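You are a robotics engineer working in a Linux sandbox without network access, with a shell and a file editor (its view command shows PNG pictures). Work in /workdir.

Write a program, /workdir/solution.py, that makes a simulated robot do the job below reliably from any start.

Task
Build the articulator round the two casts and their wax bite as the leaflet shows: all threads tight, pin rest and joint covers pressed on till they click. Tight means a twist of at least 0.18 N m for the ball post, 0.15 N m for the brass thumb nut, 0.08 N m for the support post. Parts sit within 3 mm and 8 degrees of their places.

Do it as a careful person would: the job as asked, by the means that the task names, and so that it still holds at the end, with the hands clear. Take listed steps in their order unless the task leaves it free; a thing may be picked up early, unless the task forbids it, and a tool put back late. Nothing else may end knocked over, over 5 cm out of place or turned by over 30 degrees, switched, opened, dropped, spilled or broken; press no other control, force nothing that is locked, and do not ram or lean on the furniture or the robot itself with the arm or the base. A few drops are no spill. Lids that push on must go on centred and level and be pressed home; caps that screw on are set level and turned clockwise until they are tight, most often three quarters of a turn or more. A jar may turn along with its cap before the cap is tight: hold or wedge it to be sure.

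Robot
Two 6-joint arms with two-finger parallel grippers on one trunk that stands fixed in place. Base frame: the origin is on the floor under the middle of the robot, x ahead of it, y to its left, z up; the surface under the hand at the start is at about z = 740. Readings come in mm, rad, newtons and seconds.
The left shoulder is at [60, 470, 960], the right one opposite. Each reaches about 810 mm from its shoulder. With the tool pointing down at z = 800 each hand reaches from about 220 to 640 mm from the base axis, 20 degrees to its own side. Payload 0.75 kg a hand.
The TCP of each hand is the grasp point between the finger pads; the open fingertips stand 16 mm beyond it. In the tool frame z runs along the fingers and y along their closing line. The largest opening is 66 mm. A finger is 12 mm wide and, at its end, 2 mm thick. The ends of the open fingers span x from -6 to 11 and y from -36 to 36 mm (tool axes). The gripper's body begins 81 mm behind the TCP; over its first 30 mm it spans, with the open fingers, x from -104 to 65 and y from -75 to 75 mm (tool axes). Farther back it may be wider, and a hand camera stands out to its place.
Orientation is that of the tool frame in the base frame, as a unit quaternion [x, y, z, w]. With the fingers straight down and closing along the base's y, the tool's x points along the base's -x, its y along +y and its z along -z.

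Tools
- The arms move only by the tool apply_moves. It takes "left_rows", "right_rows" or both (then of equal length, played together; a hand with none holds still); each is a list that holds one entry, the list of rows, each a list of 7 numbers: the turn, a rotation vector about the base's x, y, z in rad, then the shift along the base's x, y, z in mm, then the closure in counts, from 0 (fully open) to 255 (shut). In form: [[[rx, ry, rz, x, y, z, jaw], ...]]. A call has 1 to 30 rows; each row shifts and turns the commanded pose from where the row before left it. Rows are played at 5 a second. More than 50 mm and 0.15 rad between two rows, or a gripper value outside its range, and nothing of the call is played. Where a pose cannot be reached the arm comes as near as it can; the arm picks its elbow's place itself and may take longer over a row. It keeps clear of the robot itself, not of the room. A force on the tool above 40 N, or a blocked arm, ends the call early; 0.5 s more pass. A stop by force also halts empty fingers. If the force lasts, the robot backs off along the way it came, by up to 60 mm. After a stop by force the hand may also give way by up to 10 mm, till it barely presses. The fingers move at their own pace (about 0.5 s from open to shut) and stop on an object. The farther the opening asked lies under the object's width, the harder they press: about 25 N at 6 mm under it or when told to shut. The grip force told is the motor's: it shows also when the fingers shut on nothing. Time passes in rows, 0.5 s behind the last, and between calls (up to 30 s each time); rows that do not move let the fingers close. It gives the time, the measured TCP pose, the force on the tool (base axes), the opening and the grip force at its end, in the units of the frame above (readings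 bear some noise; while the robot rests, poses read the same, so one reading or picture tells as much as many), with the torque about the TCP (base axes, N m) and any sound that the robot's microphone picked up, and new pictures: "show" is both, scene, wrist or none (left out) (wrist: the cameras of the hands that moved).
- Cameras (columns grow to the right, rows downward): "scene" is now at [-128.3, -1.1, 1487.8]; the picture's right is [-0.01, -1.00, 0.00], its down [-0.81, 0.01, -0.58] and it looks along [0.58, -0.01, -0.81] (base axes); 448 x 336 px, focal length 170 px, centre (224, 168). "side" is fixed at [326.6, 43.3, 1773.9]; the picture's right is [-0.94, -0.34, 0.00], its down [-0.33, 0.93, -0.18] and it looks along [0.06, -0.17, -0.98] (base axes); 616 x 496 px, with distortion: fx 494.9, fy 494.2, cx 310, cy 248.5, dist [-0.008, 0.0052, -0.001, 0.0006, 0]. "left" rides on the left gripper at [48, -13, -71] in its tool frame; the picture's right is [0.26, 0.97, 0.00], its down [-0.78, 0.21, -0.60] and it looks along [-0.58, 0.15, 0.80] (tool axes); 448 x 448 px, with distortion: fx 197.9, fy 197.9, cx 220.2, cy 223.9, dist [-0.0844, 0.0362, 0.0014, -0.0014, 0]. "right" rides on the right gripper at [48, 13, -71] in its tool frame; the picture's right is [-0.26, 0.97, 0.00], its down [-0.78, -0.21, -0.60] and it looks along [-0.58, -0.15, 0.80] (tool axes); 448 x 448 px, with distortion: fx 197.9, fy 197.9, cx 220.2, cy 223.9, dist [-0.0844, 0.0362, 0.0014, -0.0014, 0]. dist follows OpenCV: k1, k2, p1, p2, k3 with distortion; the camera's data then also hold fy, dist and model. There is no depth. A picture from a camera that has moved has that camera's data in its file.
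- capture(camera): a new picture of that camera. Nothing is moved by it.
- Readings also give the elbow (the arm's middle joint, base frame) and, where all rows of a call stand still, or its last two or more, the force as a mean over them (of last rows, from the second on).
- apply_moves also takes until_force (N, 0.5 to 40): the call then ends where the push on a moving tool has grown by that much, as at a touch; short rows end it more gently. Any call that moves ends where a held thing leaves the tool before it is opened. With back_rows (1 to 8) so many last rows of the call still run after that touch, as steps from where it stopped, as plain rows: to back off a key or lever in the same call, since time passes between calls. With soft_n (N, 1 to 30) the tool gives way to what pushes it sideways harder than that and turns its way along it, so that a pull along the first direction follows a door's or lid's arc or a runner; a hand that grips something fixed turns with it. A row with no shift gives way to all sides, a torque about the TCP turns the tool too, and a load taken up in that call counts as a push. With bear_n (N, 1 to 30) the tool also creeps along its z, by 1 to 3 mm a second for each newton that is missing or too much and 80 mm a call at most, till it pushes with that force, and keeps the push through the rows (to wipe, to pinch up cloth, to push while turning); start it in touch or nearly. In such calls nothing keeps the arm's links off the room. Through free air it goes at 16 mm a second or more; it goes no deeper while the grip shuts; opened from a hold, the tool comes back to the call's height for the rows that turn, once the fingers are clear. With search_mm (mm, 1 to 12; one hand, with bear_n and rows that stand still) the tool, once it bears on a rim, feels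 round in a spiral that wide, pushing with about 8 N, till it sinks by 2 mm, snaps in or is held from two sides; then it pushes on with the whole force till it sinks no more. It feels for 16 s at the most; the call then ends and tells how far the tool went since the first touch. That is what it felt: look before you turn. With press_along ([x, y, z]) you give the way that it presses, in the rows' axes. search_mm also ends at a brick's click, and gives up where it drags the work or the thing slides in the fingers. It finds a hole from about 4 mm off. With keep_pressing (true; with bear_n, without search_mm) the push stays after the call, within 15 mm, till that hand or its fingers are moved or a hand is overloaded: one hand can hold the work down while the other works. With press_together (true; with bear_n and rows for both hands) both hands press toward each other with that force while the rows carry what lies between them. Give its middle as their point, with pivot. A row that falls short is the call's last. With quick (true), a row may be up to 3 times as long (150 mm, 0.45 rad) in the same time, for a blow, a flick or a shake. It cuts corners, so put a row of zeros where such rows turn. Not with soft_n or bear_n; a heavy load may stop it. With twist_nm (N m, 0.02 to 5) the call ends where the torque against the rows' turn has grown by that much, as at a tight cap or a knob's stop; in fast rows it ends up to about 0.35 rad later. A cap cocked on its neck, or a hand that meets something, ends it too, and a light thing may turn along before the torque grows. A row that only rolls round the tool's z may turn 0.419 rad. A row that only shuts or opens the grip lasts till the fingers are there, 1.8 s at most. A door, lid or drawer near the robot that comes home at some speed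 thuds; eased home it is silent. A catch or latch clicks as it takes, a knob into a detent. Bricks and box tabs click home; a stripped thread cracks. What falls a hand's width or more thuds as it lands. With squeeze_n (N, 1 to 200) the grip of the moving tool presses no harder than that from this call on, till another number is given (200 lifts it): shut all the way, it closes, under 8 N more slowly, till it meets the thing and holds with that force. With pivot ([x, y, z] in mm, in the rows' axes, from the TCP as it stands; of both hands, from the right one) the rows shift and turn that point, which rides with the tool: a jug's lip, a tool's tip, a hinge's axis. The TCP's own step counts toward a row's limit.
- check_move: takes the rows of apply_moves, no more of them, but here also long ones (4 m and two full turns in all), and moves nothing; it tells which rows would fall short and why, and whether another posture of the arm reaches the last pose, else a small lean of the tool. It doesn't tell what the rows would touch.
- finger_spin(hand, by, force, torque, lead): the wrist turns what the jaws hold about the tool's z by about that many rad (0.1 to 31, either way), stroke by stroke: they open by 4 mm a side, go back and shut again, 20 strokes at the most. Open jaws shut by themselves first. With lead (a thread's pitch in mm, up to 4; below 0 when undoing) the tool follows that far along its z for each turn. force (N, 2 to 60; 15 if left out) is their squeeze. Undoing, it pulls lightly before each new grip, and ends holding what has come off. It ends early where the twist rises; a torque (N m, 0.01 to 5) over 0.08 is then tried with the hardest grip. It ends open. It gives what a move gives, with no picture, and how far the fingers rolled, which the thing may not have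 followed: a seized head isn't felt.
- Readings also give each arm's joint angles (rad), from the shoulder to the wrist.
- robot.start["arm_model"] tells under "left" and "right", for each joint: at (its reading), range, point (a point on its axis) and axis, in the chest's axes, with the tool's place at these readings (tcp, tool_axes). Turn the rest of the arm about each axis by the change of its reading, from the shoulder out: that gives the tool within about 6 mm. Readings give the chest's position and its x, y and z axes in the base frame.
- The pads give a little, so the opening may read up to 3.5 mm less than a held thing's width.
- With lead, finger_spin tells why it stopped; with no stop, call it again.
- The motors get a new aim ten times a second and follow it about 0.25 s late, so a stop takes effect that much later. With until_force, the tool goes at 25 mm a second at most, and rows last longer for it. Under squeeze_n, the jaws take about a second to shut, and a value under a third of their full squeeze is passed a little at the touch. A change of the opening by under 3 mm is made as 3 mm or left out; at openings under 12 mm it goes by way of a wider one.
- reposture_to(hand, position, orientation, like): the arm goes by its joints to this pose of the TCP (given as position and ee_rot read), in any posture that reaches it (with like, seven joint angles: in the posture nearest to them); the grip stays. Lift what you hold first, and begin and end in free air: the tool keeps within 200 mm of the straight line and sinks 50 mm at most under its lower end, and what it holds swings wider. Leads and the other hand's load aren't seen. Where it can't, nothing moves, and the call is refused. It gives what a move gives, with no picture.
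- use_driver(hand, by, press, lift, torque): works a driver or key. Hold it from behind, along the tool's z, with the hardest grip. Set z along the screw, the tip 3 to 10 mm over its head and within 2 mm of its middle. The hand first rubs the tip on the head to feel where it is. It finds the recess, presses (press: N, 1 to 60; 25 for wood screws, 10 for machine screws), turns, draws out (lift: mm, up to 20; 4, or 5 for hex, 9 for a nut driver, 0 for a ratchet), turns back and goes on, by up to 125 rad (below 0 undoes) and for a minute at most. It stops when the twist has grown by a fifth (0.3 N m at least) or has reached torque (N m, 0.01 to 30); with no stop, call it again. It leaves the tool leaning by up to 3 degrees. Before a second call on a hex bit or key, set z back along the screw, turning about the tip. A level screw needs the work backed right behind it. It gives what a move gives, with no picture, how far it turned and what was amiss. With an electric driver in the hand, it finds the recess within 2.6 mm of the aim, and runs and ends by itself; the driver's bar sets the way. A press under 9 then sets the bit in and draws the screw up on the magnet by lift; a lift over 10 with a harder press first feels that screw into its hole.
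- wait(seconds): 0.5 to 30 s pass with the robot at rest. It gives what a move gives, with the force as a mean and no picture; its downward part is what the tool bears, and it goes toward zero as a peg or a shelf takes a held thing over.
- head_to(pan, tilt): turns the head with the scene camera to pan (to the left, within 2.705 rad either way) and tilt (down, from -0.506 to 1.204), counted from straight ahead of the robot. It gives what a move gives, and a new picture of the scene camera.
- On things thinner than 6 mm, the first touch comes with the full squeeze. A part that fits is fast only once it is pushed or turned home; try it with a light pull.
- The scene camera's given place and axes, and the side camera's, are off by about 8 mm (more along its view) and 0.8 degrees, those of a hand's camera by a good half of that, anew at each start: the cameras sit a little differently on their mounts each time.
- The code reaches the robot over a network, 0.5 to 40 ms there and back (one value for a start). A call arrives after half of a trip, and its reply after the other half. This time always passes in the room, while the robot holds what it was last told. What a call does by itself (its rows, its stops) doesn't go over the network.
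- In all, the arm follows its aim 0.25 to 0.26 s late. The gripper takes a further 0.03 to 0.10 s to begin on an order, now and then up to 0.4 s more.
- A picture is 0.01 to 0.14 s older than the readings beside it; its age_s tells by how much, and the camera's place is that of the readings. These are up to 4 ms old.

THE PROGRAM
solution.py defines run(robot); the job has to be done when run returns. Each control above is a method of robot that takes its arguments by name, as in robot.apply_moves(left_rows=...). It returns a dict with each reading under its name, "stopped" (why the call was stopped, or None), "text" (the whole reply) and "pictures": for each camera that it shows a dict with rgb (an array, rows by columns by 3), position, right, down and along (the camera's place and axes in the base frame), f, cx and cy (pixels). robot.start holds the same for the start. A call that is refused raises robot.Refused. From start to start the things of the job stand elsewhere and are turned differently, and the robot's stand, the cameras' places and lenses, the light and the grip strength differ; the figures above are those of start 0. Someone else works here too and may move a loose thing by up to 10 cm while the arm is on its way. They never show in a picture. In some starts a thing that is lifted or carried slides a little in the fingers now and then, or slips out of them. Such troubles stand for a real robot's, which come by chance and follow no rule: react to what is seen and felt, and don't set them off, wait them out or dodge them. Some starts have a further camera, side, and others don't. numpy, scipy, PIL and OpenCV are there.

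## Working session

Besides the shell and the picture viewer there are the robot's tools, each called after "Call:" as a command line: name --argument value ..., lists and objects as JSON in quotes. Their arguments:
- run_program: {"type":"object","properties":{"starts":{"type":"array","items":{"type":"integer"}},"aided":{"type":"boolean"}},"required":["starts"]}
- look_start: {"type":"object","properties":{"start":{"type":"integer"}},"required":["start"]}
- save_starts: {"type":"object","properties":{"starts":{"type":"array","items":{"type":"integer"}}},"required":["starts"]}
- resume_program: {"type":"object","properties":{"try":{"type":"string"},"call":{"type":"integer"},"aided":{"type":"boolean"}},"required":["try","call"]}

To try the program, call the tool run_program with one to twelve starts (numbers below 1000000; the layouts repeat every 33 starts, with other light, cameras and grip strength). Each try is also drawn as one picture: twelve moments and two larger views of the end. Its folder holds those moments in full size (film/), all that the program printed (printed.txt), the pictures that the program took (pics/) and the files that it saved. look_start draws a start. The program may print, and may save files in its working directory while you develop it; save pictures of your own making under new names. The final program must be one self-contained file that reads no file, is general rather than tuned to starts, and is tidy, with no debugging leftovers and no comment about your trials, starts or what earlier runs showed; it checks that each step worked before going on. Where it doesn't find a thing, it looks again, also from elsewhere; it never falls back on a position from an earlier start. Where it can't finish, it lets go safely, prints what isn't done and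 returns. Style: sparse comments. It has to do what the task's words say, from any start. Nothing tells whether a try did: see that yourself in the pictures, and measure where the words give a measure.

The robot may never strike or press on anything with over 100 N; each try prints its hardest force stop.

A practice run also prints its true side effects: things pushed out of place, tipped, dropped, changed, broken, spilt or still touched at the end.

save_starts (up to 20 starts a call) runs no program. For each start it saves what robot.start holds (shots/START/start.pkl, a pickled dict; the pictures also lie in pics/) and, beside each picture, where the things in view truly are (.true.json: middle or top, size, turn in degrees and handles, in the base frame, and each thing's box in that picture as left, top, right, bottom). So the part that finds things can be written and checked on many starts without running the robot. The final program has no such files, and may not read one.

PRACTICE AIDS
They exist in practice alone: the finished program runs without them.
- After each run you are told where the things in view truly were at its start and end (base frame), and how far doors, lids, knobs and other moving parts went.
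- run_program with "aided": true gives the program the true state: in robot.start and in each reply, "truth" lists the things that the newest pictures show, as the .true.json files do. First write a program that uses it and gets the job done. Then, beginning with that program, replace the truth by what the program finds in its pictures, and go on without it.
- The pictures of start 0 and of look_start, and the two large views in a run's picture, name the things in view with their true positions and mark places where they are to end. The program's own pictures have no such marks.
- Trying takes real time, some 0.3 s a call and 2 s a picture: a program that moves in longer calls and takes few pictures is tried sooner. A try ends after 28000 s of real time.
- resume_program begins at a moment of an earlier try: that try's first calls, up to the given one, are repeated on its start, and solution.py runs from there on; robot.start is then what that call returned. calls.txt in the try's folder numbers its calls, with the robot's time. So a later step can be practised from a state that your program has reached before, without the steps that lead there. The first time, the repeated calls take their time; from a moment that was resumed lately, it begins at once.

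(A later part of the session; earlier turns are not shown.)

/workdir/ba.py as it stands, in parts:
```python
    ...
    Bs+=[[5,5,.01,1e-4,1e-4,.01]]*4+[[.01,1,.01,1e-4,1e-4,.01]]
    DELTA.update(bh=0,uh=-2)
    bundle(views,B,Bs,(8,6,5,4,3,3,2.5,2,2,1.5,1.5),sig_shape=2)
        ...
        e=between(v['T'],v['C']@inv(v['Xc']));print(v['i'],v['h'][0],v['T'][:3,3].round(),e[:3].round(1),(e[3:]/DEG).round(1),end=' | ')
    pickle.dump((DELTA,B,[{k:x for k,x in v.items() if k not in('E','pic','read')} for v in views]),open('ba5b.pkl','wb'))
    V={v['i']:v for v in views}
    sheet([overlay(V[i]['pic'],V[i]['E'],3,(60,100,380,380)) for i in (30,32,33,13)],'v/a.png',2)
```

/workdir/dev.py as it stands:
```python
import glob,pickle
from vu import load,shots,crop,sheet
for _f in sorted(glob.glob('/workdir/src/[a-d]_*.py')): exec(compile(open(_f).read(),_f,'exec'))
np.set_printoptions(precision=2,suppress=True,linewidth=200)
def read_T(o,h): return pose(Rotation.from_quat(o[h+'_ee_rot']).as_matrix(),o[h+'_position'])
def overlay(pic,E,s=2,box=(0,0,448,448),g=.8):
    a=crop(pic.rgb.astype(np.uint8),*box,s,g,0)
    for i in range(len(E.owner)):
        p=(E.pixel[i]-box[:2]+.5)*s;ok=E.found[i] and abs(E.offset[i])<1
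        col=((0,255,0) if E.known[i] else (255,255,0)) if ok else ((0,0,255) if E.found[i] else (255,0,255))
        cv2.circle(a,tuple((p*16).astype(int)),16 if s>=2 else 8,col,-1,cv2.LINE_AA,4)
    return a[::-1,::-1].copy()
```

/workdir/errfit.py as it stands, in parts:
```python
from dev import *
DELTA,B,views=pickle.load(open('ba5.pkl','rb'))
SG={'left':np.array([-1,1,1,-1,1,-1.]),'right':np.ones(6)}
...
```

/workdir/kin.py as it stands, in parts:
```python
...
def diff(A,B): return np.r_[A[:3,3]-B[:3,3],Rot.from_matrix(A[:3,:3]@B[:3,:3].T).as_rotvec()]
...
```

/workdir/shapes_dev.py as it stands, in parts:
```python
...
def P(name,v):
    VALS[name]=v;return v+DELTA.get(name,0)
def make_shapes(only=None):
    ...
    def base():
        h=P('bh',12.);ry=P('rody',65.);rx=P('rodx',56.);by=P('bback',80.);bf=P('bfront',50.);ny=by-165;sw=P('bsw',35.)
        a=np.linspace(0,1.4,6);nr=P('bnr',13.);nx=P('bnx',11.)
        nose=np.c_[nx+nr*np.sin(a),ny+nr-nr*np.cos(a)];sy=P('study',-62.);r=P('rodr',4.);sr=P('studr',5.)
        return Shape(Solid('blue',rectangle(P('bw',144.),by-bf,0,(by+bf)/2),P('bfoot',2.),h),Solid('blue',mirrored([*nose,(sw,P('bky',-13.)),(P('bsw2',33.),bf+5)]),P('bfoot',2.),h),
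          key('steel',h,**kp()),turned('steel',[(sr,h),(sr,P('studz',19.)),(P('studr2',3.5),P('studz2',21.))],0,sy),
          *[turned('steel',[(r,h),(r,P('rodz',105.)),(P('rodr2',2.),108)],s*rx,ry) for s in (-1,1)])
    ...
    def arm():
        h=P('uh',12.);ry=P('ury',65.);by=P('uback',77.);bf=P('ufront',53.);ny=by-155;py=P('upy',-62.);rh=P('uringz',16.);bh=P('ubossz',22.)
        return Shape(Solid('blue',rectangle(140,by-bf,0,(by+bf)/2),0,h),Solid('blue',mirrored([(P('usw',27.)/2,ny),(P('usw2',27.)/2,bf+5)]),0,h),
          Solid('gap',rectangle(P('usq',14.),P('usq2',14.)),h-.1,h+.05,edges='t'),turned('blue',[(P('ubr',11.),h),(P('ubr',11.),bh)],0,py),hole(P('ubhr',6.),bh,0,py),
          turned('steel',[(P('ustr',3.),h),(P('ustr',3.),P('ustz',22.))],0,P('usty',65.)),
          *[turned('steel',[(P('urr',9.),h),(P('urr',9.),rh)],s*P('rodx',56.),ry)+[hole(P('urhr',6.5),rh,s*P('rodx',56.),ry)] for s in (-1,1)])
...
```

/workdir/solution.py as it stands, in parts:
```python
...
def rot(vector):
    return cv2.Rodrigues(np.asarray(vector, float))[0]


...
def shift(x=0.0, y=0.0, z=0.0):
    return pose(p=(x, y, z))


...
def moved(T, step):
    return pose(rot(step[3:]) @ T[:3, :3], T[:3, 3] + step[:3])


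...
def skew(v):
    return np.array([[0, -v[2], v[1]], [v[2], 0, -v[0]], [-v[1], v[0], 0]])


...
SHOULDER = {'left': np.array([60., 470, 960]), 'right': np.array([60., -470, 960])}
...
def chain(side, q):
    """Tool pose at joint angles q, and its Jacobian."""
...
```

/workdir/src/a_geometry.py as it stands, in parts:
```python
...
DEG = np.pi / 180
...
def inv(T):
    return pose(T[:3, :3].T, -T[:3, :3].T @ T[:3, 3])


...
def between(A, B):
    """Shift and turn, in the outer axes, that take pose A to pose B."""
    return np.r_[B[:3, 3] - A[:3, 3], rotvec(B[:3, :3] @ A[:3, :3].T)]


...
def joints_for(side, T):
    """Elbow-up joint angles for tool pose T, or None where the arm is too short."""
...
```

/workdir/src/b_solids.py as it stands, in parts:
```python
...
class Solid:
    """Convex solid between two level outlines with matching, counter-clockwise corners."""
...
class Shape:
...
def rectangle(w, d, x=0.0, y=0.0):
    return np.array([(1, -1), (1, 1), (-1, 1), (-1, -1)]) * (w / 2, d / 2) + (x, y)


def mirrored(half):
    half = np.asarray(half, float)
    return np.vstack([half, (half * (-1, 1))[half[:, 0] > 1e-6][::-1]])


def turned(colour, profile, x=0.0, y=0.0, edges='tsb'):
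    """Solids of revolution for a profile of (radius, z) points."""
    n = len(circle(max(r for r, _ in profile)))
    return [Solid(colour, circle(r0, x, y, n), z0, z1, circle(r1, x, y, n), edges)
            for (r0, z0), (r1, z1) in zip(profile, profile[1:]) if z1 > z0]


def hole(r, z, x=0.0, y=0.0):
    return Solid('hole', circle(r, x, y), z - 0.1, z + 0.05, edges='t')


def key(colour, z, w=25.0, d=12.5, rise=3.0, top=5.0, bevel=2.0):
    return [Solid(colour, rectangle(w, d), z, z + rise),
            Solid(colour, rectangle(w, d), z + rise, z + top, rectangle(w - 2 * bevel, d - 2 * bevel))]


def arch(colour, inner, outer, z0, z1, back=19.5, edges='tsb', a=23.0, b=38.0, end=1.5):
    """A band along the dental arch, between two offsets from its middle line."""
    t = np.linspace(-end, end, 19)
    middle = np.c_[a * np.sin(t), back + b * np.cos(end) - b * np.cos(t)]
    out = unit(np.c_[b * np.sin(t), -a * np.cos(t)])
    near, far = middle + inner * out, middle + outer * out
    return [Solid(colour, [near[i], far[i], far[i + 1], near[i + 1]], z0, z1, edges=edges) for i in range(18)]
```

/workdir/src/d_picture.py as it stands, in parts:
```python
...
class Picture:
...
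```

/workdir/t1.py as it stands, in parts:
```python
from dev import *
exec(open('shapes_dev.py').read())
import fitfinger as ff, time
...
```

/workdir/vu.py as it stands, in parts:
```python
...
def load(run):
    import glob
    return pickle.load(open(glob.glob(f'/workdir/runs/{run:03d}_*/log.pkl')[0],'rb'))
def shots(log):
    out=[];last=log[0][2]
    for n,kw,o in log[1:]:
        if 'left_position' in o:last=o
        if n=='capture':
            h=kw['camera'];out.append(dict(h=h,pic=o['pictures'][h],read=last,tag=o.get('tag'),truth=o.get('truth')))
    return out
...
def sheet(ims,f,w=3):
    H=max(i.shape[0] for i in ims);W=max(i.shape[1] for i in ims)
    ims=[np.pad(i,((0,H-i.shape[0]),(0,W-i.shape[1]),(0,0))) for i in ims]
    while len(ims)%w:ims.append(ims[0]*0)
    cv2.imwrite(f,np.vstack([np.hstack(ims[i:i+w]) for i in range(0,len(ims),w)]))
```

View /workdir/v/a.png

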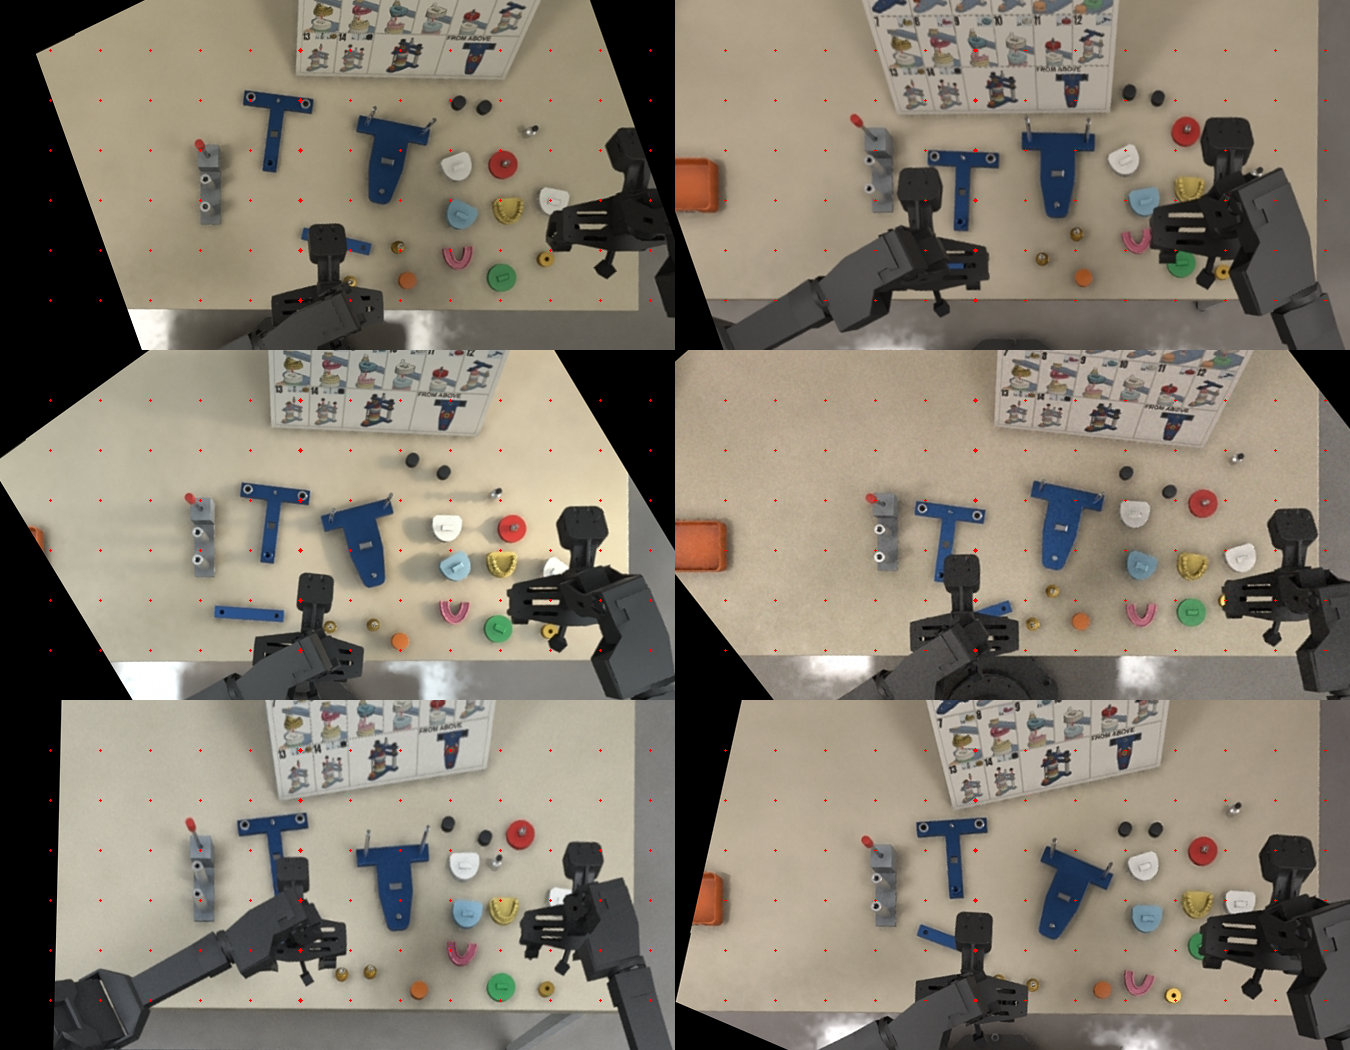

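```bash
cd /workdir; python3 - <<'EOF'
import re
s=open('shapes_dev.py').read()
s=s.replace("(by+bf)/2),0,h),Solid('blue',mirrored([*nose,(sw,P('bky',-13.)),(sw,bf+5)]),0,h),","(by+bf)/2),P('bfoot',2.),h),Solid('blue',mirrored([*nose,(sw,P('bky',-13.)),(P('bsw2',33.),bf+5)]),P('bfoot',2.),h),")
s=s.replace("Solid('blue',rectangle(P('usw',30.),bf+5-ny,0,(bf+5+ny)/2),0,h)","Solid('blue',mirrored([(P('usw',27.)/2,ny),(P('usw2',27.)/2,bf+5)]),0,h)")
open('shapes_dev.py','w').write(s)
s=open('ba.py').read()
s=s.replace("DELTA.update(bh=-2,uh=-2)","DELTA.update(bh=0,uh=-2)").replace("{k:x for k,x in v.items() if k not in('E',)}","{k:x for k,x in v.items() if k not in('E','pic','read')}").replace("'ba5.pkl'","'ba5b.pkl'")
s=s.replace("sheet([overlay(V[i]['pic'],V[i]['E']) for i in (15,25,32,44)],'v/a.png',2)","sheet([overlay(V[i]['pic'],V[i]['E'],3,(60,100,380,380)) for i in (30,32,33,13)],'v/a.png',2)")
open('ba.py','w').write(s)
EOF
time python3 ba.py | cut -c1-1800 | head -36
```

```text
8 15466 0.805 0.451
6 16396 0.253 0.108
5 16513 0.208 0.069
4 16355 0.194 0.066
3 16200 0.183 0.056
3 16189 0.175 0.062
2.5 16115 0.173 0.059
2 16032 0.169 0.056
2 16036 0.164 0.056
1.5 15936 0.162 0.05
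1.5 15939 0.157 0.053
bh 14.32; rody 65.10; rodx 55.45; bback 80.36; bfront 49.34; bsw 33.93; bnr 14.18(0.2); bnx 8.31(0.2); study -62.62; rodr 3.77; studr 4.87; bw 143.88; bfoot 3.10; bky -12.81(0.4); bsw2 33.92; kw 24.12; kd 10.43; krise 2.91(0.2); kbev 0.92; studz 22.47; studr2 3.50(2.0); studz2 21.00(2.0); rodz 104.71(0.4); rodr2 3.24(0.2); cw 23.67; chr 4.66; uh 9.41; ury 65.64; uback 78.32; ufront 51.25; upy -63.38; uringz 15.16; ubossz 20.90; usw 27.74; usw2 26.95; usq 13.20; usq2 14.74(0.2); ubr 9.73; ubhr 4.74; ustr 3.21; ustz 18.50(0.3); usty 65.51(0.2); urr 8.64; urhr 6.07; ballr 5.58; bpr 12.66; bpz 12.67; bpr2 8.92; bpz2 22.69; ballz 29.61; rh 9.48; rb 9.62(0.2); rb2 8.87(0.2); rbz 18.22(0.2); rbz2 19.15; rsr 3.98; ww 6.75(0.5); wback 20.47(0.4); aa 22.94(0.4); ab 38.62(0.4); aend 1.56; wwi 9.52(0.5); sr 8.95; sr2 4.50; sz3 35.94; scr 5.73; sz1 22.00; sz2 22.50(1.4); sz4 40.31; dy0 8.66(0.3); dfront -25.19; dexp 1.01; da 29.06; dx1 29.00; dy1 19.87; dx2 21.97; lh 11.73; tback 22.00(2.0); uz 12.43; nr 14.66; nh 13.67; nhr 4.18; cr 12.81; ch 15.89; phr 4.43; gr 3.75; gz 111.81; hw 39.81; hl 144.05(0.6); hy -3.17(0.3); hbd 43.56; hby 52.89(0.2); hbz 43.90
base [ 530.95 -128.36  740.  ] -88.41433003325594
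pillar [528.57 186.47 746.  ] -90.00072258059305
pillar [476.44 186.51 746.  ] -89.9604854774706
bar [353.28  77.52 740.  ] -61.65908185361402
green [ 370.94 -424.21  740.  ] -86.95125989937235
plaster [ 551.66 -337.9   740.  ] -103.49450019816513
lower [ 488.1  -426.84  740.01] -106.31736165112004
wax [ 333.78 -277.66  740.  ] -90.59555165876228
upper [ 457.6  -300.29  739.99] -106.92637136785078
plaster [ 483.83 -547.18  740.  ] -87.40491088034703
red [ 622.5  -440.18  740.  ] -99.04007154599562
arm [515.73  59.   740.  ] -91.93275984650977
pin [580.43 186.6  746.38] -89.91727908098046
ball [378.03 -65.16 740.  ] -111.97311597717946
ball [ 397.85 -151.73  740.  ] -117.8666361790452
rest [ 334.29 -132.52  740.  ] -110.99799633832967
nut [ 341.69 -533.76  740.  ] -90.00797083215004
cover [ 614.  -245.6  740. ] -89.85403825648412
cover [ 655.42 -322.91  740.  ] -89.9529200716593
support [ 703.49 -490.3   740.  ] -89.99475204364998
holder [528.   186.74 740.  ] -90.13372717434851
0 r [ 428. -202.  939.] [-1.4  5.5 -0.1] [ 0.5 -2.8  1.2] | 6 r [ 373. -421.  791.] [-0.1  0.3  1. ] [-0.2 -2.8  1.7] | 7 r [ 371. -424.  788.] [-0.3 -0.   1.2] [-0.3 -2.6  1.5] | 8 r [ 370. -423.  788.] [-0.2 -0.2  1. ] [-0.4 -2.7  1.6] | 9 r [ 463. -363.  794.] [0.2 1.3 0.4] [-0.2 -2.8  1.5] | 10 r [ 464. -362.  794.] [0.  1.3 0.4] [-0.2 -2.7  1.6] | 11 r [ 465. -362.  795.] [0.1 0.9 0.3] [-0.2 -2.9  1.7] | 12 r [ 592. -438.  802.] [0.3 0.1 0.7] [-0.8 -2.8  1.3] | 13 r [ 596. -438.  802.] [ 0.7 -0.6  0.4] [-0.8 -2.7  1.2] | 14 r [ 596. -438.  802.] [ 0.7 -0.9  0.6] [-1.1 -3.   1.4] | 15 r [ 331. -282.  777.] [-0.1  3.4  0.1] [ 0.8 -2.6  1.5] | 16 r [ 329. -281.  779.] [-2.1  4.4  0. ] [ 0.8 -2.5  1.6] | 17 r [ 328. -281.  780.] [-2.   3.4 -0.3] [ 0.7 -2.7  1.7] | 18 r [ 348. -141.  806.] [-3.2  5.5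 -1.2] [ 1.1 -2.5  1.6] | 19 r [ 347. -138.  804.] [-3.3  6.2 -0.9] [ 1.2 -2.4  1.4] | 20 r [ 348. -136.  804.] [-3.3  5.9 -0.8] [ 1.1 -2.5  1.6] | 21 r [ 342. -528.  785.] [-0.4 -2.6  1.3] [-1.  -2.5  1.8] | 22 r [ 343. -531.  785.] [-0.8 -3.5  1.4] [-1.1 -2.4  1.5] | 24 r [ 672. -493.  777.] [-0.8  0.1  5.9] [-1.6 -2.4  1.2] | 25 r [ 680. -491.  763.] [-1.1 -2.4  5.8] [-1.7 -3.3  0.3] | 26 r [ 632. -334.  773.] [-1.3  3.3  5.5] [-0.5 -2.8  1.5] | 27 r [ 448. -205.  894.] [-1.   4.5 -0.4] [ 0.4 -3.   1.2] | 28 r [ 447. -136.  893.] [-1.8  5.6 -1. ] [ 0.6 -2.9  1.1] | 29 r [ 450. -131.  817.] [-1.6  5.6 -0.5] [ 0.7 -2.8  1.2] | 30 r [ 484. -131.  792.] [-1.7  4.9 -1.3] [ 0.6 -2.7  1.3] | 31 r [ 482. -134.  850.] [-1.2  5.7 -1.6] [ 0.6 -2.8  1.1] | 32 r [ 526. -142.  872.] [-1.2  5.4 -0.9] [ 0.6 -2.8  0.9] | 33 r [ 479. -134.  856.] [-0.8  5.6 -0.9] [ 0.4 -2.8  1.2] | 34 r [ 527. -130.  873.] [-2.1  6.6  2.7] [ 0.4 -2.8  1.3] | 35 r [ 402. -133.  830.] [-4.7  9.1  1. ] [ 1.2 
real	0m33.935s
user	0m32.955s
sys	0m1.194s
```

View /workdir/v/a.png

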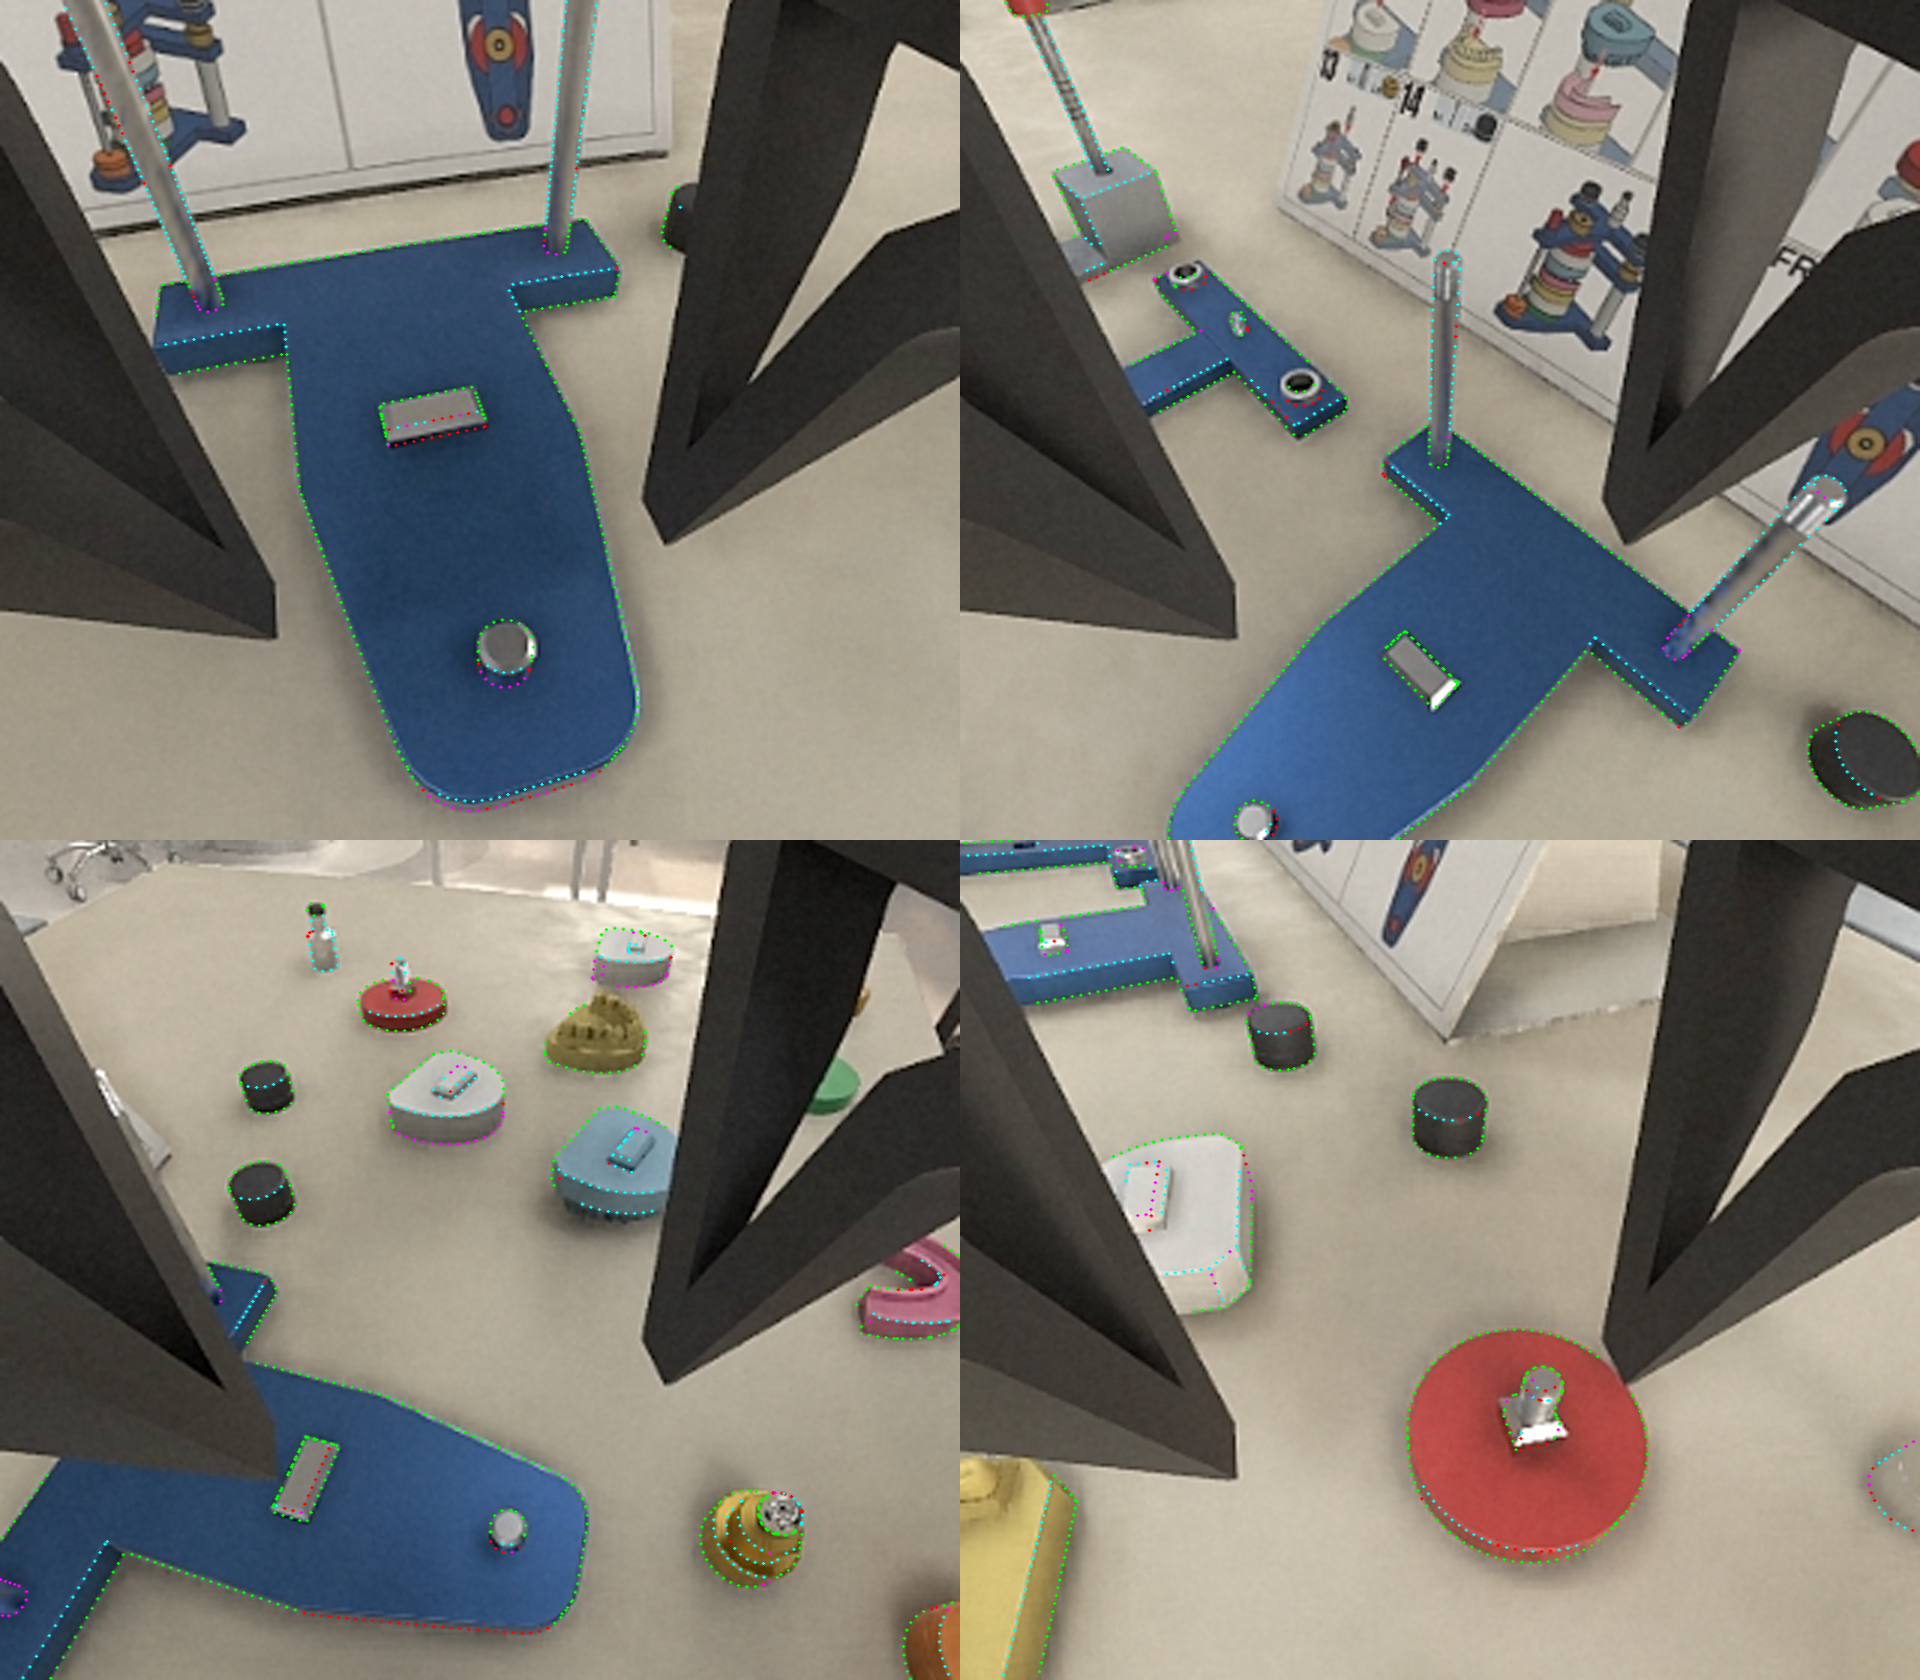

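```bash
cd /workdir; cat > ctl3.py <<'EOF'
from dev import *
np.set_printoptions(precision=4,suppress=True,linewidth=220)
log=pickle.load(open(f'runs/006_start1/log.pkl','rb'));h='right'
Q=np.array([joints_for(h,read_T(o,h)) for n,kw,o in log[3:]]);R=np.array([np.array(o['right_joint angles'])[[0,1,3,4,5,6]] for n,kw,o in log[3:]])
print((Q-R).std(0)*1000,(Q-R).mean(0)*1000)
for j in range(3):
    print(j,[round(abs(np.exp(2j*np.pi*np.unique(Q[:,j].round(4))/s).mean()),2) for s in (2*np.pi/4096,DEG/10)],[round(abs(np.exp(2j*np.pi*np.unique(R[:,j])/s).mean()),2) for s in (2*np.pi/4096,DEG/10)])
p=log[0][2]['pictures']['right'];print({k:v for k,v in p.items() if k!='rgb'});print(log[0][2]['right_ee_rot'],log[0][2]['right_position'])
S=shots(load(5));Xs=np.array([between(np.eye(4),inv(read_T(s['read'],'right'))@Picture(s['pic']).told) for s in S if s['h']=='right']);print(Xs.mean(0),Xs.std(0))
print(log[5][2]['text'])
EOF
python3 ctl3.py
```

```text
[0.7024 0.9864 1.2157 1.0335 1.2139 1.0459] [-0.08   -0.1521  0.4581 -0.2796 -0.5639  0.7903]
0 [np.float64(0.13), np.float64(0.09)] [np.float64(0.11), np.float64(0.54)]
1 [np.float64(0.06), np.float64(0.13)] [np.float64(0.15), np.float64(0.59)]
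2 [np.float64(0.06), np.float64(0.06)] [np.float64(0.09), np.float64(0.5)]
{'position': array([ 277. , -371.6, 1122.5]), 'right': array([ 0.2537,  0.9673, -0.0054]), 'down': array([ 0.783 , -0.202 ,  0.5883]), 'along': array([ 0.5679, -0.1535, -0.8087]), 'f': 197.9, 'cx': 220.2, 'cy': 223.9, 'fy': 197.9, 'dist': array([-0.0844,  0.0362,  0.0014, -0.0014,  0.    ]), 'model': 'radial', 'age_s': 0.05}
[0.0, 1.0, -0.002, -0.006] [324.1, -384.5, 1051.5]
[ 47.9882  12.6676 -70.5259  -0.4497  -0.5815   1.7572] [0.1497 0.182  0.1746 0.001  0.0012 0.0008]
time: 6.6
left_position: [350.8, 348.9, 991.0]
left_ee_rot: [-0.001, 1.0, 0.005, -0.014]
left_ft_force: [7.7, -3.4, 1.6]
left_mean force: [7.77, -4.02, 1.7]
left_ft_torque: [0.06, 0.14, 0.03]
left_gripper_width: 66.0
left_grasp_force: 0.0
left_joint angles: [0.394, -0.098, 0.0, 1.916, 0.002, 1.353, 0.394]
left_elbow: [87.9, 458.1, 1264.0]
right_position: [417.0, -144.1, 912.8]
right_ee_rot: [0.0, 1.0, -0.006, -0.011]
right_ft_force: [-7.8, -6.1, -1.2]
right_mean force: [-7.08, -7.02, -0.85]
right_ft_torque: [-0.13, 0.12, 0.01]
right_gripper_width: 66.0
right_grasp_force: 0.1
right_joint angles: [0.737, 0.513, 0.0, 1.328, 0.007, 1.326, 0.735]
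right_elbow: [207.0, -335.9, 1191.9]
chest position: [0.2, 0.1, 960.0]
chest axes: [[1.0, 0.0, 0.0], [0.0, 1.0, 0.0], [0.0, 0.0, 1.0]]
head pan, tilt: [-0.182, 0.833]
```

```bash
cd /workdir; rm ba5.pkl; cat >> src/c_parts.py <<'EOF'

DECK, ROD_X, ROD_Y, NOSE_Y = 14.5, 55.3, 65.0, -62.7


def base_shape():
    a = np.linspace(0, 1.4, 6)
    nose = np.c_[8.3 + 14.2 * np.sin(a), -70.5 - 14.2 * np.cos(a)]
    rod = [(3.8, DECK), (3.8, 105), (3, 108)]
    return Shape(Solid('blue', rectangle(144, 30.8, 0, ROD_Y), 3.1, DECK),
                 Solid('blue', mirrored([*nose, (34, -12.8), (34, 55)]), 3.1, DECK),
                 Solid('blue', rectangle(20, 140), 0, 3.1, edges=''), key('mirror', DECK),
                 turned('mirror', [(4.9, DECK), (4.9, 22.5)], 0, NOSE_Y, 't'),
                 *[turned('steel', rod, x, ROD_Y, 'ts') for x in (-ROD_X, ROD_X)])


def arm_shape():
    rings = [turned('mirror', [(8.7, 9.5), (8.7, 15.2)], x, ROD_Y, 't') + [hole(6.1, 15.2, x, ROD_Y)]
             for x in (-ROD_X, ROD_X)]
    return Shape(Solid('blue', rectangle(140, 27, 0, 64.6), 0, 9.5),
                 Solid('blue', rectangle(27.2, 133, 0, -10.3), 0, 9.5),
                 Solid('gap', rectangle(14, 14), 9.4, 9.55, edges='t'),
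                 turned('blue', [(9.8, 9.5), (9.8, 21)], 0, NOSE_Y), hole(4.7, 21, 0, NOSE_Y),
                 turned('mirror', [(3.2, 9.5), (3.2, 19)], 0, ROD_Y, 'ts'), *rings)


def cast_outline():
    a = np.linspace(0, np.pi / 2, 15)
    return mirrored([*np.c_[29.05 * np.sin(a), 8.6 - 33.8 * np.cos(a)], (29, 19.9), (22, 26.8)])


def ball_shape():
    a = np.linspace(-0.9, 1.45, 7)
    return Shape(turned('brass', [(12.7, 0), (12.7, 12.7), (8.9, 12.7), (8.9, 22.7)]),
                 turned('mirror', list(zip(5.6 * np.cos(a), 29.8 + 5.6 * np.sin(a)))))


SHAPES = {
    'base': base_shape(),
    'rest': Shape(turned('orange', [(17, 0), (17, 16)])),
    'pillar': Shape(turned('steel', [(10, 0), (10, 70)]), hole(4.4, 70)),
    'bar': Shape(Solid('blue', rectangle(140, 23.8), 0, 12), hole(4.7, 12, -ROD_X), hole(4.7, 12, ROD_X)),
    'ball': ball_shape(),
    'green': Shape(turned('green', [(28, 0), (28, 10)]), key('green', 10)),
    'plaster': Shape(Solid('white', cast_outline(), 0, 17), key('white', 17)),
    'lower': Shape(Solid('yellow', cast_outline(), 0, 11.7), arch('yellow', -4, 4.5, 11.7, 23.5, 22, '')),
    'wax': Shape(arch('pink', -9.4, -7.4, 0, 11), arch('pink', 4.8, 6.8, 0, 11), arch('pink', -8, 6, 4, 7, edges='')),
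    'upper': Shape(Solid('sky', cast_outline(), 12.4, 24), key('sky', 24), arch('sky', -4, 4.5, 0, 12.4, 22, '')),
    'red': Shape(turned('red', [(28, 0), (28, 9.7)]), Solid('mirror', rectangle(12, 12), 9.7, 16),
                 Solid('mirror', rectangle(12, 12), 16, 18.5, rectangle(8, 8)),
                 turned('mirror', [(3.9, 18.5), (3.9, 32)])),
    'arm': arm_shape(),
    'support': Shape(turned('steel', [(8.9, 0), (8.9, 22), (4.6, 24), (4.6, 36)]),
                     turned('black', [(5.8, 36), (5.8, 40.3)])),
    'nut': Shape(turned('brass', [(14.7, 0), (14.7, 13.7)]), hole(4.2, 13.7)),
    'pin': Shape(turned('steel', [(1.5, 0), (3.75, 4), (3.75, 111.8)]), turned('red', [(8, 111.8), (8, 131)])),
    'cover': Shape(turned('black', [(12.8, 0), (12.8, 15.9)])),
    'holder': Shape(Solid('grey', rectangle(40, 144), 0, 6), Solid('grey', rectangle(40, 40, 0, 54), 6, 44)),
}
EOF
python3 - <<'EOF'
s=open('/workdir/src/b_solids.py').read()
s=s.replace("def key(colour, z, w=25.0, d=12.5, rise=3.0, top=5.0, bevel=2.0):","def key(colour, z, w=24.2, d=10.4, rise=3.0, top=5.0, bevel=1.0):")
s=s.replace("back=19.5, edges='tsb', a=23.0, b=38.0, end=1.5","back=20.5, edges='tsb', a=22.9, b=38.6, end=1.56")
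open('/workdir/src/b_solids.py','w').write(s)
s=open('/workdir/src/c_parts.py').read()
s=s.replace("    'grey':","    'mirror': ((-0.2, -0.1, 0.1), (0.7, 0.4, 0.3)),\n    'grey':",1)
open('/workdir/src/c_parts.py','w').write(s)
EOF
cat > src/e_arm.py <<'EOF'


# ---------------------------------------------------------------- one arm

NOMINAL_MOUNT = {'left': pose(rot([-0.5438, -0.4187, 1.2641]), [48.3, -12.8, -70.2]),
                 'right': pose(rot([-0.4483, -0.5821, 1.7594]), [48.3, 12.8, -70.2])}
OPEN = 66.0


class Trouble(Exception):
    """A step did not work out."""


def downward(yaw=0.0, lean=0.0):
    return rot(Z * yaw) @ rot(Y * (np.pi - lean))


def lever(point):
    """Turns a shift and a turn about a point into the same motion about the origin."""
    M = np.eye(6)
    M[:3, 3:] = skew(point)
    return M


def both_axes(R):
    return np.kron(np.eye(2), R)


def gravity_loads(q):
    fore = q[1] + q[2] - np.pi / 2
    hand = np.cos(fore) * np.cos(q[4]) - np.sin(fore) * np.sin(q[4]) * np.cos(q[3])
    return np.array([0, np.sin(q[1] + 0.2) + 0.6 * np.cos(fore), np.cos(fore) + 0.3 * hand, 0, hand, 0])


class Arm:
    """Tracks where the tool truly is, and leads each soft joint by its friction lag.

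    `error` holds joint offsets, a shift of the stand, a shift of the tool, the joints' flex under
    gravity and a local remainder that fades as the arm moves on.
    """
    OFFSETS, STAND, TOOL, FLEX, LOCAL = slice(0, 6), slice(6, 9), slice(9, 12), slice(12, 15), slice(15, 21)
    SIZE = 21

    def __init__(self, side, reply):
        self.side, self.error, self.slot = side, np.zeros(self.SIZE), None
        self.mount = NOMINAL_MOUNT[side]
        self.command, self.jaw, self.held = None, 0, None
        self.lag = np.array([[-2, 8, -6, -2, -2, -2], [2, 38, 16, 2, 5, 2]]) / 1000
        self.heading = np.zeros(6, int)
        self.read(reply)

    def read(self, reply):
        side = self.side
        self.reading = pose(Rotation.from_quat(reply[side + '_ee_rot']).as_matrix(), reply[side + '_position'])
        told = np.array(reply[side + '_joint angles'])[[0, 1, 3, 4, 5, 6]]
        self.q = told * ([-1, 1, 1, -1, 1, -1] if side == 'left' else 1)
        T, J = chain(side, self.q)
        weight = np.diag([1, 1, 1, 200, 200, 200]) ** 2
        self.q += np.linalg.solve(J.T @ weight @ J + 400 * np.eye(6), J.T @ weight @ between(T, self.reading))
        self.width, self.force = reply[side + '_gripper_width'], np.array(reply[side + '_ft_force'])

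    def joint_error(self, q):
        flex = np.zeros(6)
        flex[[1, 2, 4]] = self.error[self.FLEX]
        return self.error[self.OFFSETS] + flex * (gravity_loads(q) - [0, 1.1, 0.9, 0, 0, 0])

    def pose_at(self, q):
        T = chain(self.side, q + self.joint_error(q))[0]
        return moved(pose(p=self.error[self.STAND]) @ T @ pose(p=self.error[self.TOOL]), self.error[self.LOCAL])

    def joints_at(self, T):
        """Joint readings at which the tool truly has pose T, or None."""
        T = pose(p=-self.error[self.STAND]) @ moved(T, -self.error[self.LOCAL]) @ pose(p=-self.error[self.TOOL])
        q = joints_for(self.side, T)
        return None if q is None else q - self.joint_error(q - self.joint_error(q))

    @property
    def pose(self):
        return self.pose_at(self.q)

    def correct(self, step):
        self.error += step

    def twist(self, size):
        """How the tool moves with each entry of the belief."""
        T, J = chain(self.side, self.q + self.joint_error(self.q))
        flex = (J * (gravity_loads(self.q) - [0, 1.1, 0.9, 0, 0, 0]))[:, [1, 2, 4]]
        G = np.zeros((6, size))
        G[:, self.slot] = lever(self.pose[:3, 3]) @ np.c_[J, np.eye(6, 3), both_axes(T[:3, :3])[:, :3], flex, np.eye(6)]
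        return G

    def prior(self):
        spread = np.diag(np.r_[0.02, 0.025, 0.025, 0.06, 0.06, 0.06, [6] * 3, [1.5] * 3, [0.012] * 3, LOCAL_SPREAD])
        spread[self.STAND, self.OFFSETS] = -chain(self.side, self.q)[1][:3] @ spread[self.OFFSETS, self.OFFSETS]
        return spread @ spread.T

    def lead(self, q, heading):
        """The joint aim that brings each joint to q when it arrives from the given side."""
        return q - self.lag[heading, np.arange(6)] * self.lag_scale(q)

    @staticmethod
    def lag_scale(q):
        return np.r_[1, 0.3 + 0.5 * max(gravity_loads(q)[1], 0.3), 1, 1, 1, 1]

    def rows_for(self, path, jaw):
        """Rows that take the commanded pose through a path of joint readings."""
        rows, last = [], self.q
        for q in path:
            self.heading = np.where(np.abs(q - last) > 0.002, q < last, self.heading)
            aim, last = self.lead(q, self.heading), np.where(np.abs(q - last) > 0.002, q, last)
            rows += self.rows_to(chain(self.side, aim)[0], jaw)
        return rows

    def rows_to(self, T, jaw):
        step = between(self.command, T)
        n = int(max(np.linalg.norm(step[:3]) / 49, np.linalg.norm(step[3:]) / 0.147)) + 1
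        self.command = T
        return [[*map(float, step[3:] / n), *map(float, step[:3] / n), jaw]] * n

    def learn_lag(self, goal):
        miss = np.clip((self.q - goal) / self.lag_scale(goal), -0.02, 0.02)
        self.lag[self.heading, np.arange(6)] += 0.6 * miss
        middle, half = self.lag.mean(0), np.maximum(np.diff(self.lag, axis=0)[0] / 2, 0)
        self.lag = np.array([middle - half, middle + half])


LOCAL_SPREAD = np.r_[0.7, 0.7, 0.7, np.full(3, 0.2 * DEG)]
EOF
cat > ex3.py <<'EOF'
def run(robot):
    robot=Logged(robot)
    try: main(robot)
    finally: robot.dump()
def main(robot):
    A={h:Arm(h,robot.start) for h in SHOULDER}
    def play(a,rows,**kw):
        while rows:
            o=robot.apply_moves(**{a.side+'_rows':[rows[:30]]},**(kw if len(rows)<=30 else {}));rows=rows[30:]
            if o['stopped']:print('STOP',o['stopped'])
        a.read(o);return o
    def sync(a):
        T=a.reading
        o=robot.reposture_to(hand=a.side,position=list(map(float,T[:3,3])),orientation=list(map(float,Rotation.from_matrix(T[:3,:3]).as_quat())));a.command=T;a.read(o);print('sync',o['time'],between(T,a.reading))
    def go(a,T,step=40,still=1,learn=True,**kw):
        q=a.joints_at(T);d=between(a.pose,T);n=int(max(np.linalg.norm(d[:3])/step,np.linalg.norm(d[3:])/.13))+1
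        rows=a.rows_for([a.q+(q-a.q)*k/n for k in range(1,n+1)],0)
        o=play(a,rows+[[0,0,0,0,0,0,0]]*still,**kw)
        if learn:a.learn_lag(q)
        return between(T,a.pose)
    for a in A.values():sync(a)
    L,R=A['left'],A['right']
    robot.tag='survey'
    for a,p,yaw,lean in [(L,(390,110,950),0,0),(L,(500,150,950),0,15),(L,(350,350,990),0,0),(R,(360,-480,950),0,0),(R,(520,-450,950),0,0),(R,(570,-400,950),0,25),(R,(490,-190,950),0,20),(R,(400,-150,950),0,0)]:
        go(a,pose(downward(yaw*DEG,lean*DEG),p),still=3,show='wrist' if p[2]==950 else None) if p[2]==950 else go(a,pose(downward(),p))
    robot.tag='ctl';rng=np.random.default_rng(1);np.set_printoptions(precision=1,suppress=True,linewidth=200)
    for k in range(6):
        T=pose(downward(rng.uniform(-1,1)),[rng.uniform(380,450),rng.uniform(-300,-130),rng.uniform(880,920)])
        go(R,shift(z=30)@T);s=''
        for i in range(4):
            e=go(R,T,step=10);s+=f' {e[:3]} {np.linalg.norm(e[3:])/DEG:.1f} |'
        T=shift(*rng.normal(size=2)*1.5)@T
        for i in range(2):
            e=go(R,T,step=10);s+=f' {e[:3]} |'
        T=shift(z=-8)@T;e=go(R,T,step=2);s+=f' down {e[:3]}'
        print(s)
    print(R.lag*1000)
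EOF
cat > logr.py <<'EOF'
import pickle, time as _time
class Logged:
    def __init__(s,robot):
        s._r=robot;s.start=robot.start;s.Refused=robot.Refused;s.log=[('start',{},s.slim(robot.start))];s.tag=''
    @staticmethod
    def slim(o):
        o=dict(o);o['pictures']={k:{**p,'rgb':None} for k,p in o.get('pictures',{}).items()};return o
    def __getattr__(s,name):
        f=getattr(s._r,name)
        def call(**kw):
            o=f(**kw);o['tag']=s.tag;s.log.append((name,kw,s.slim(o)));return o
        return call
    def dump(s):
        pickle.dump(s.log,open('log.pkl','wb'))
EOF
cat src/[a-e]_*.py logr.py ex3.py > solution.py; python3 -c "import solution"
```

```text
(no output)
```

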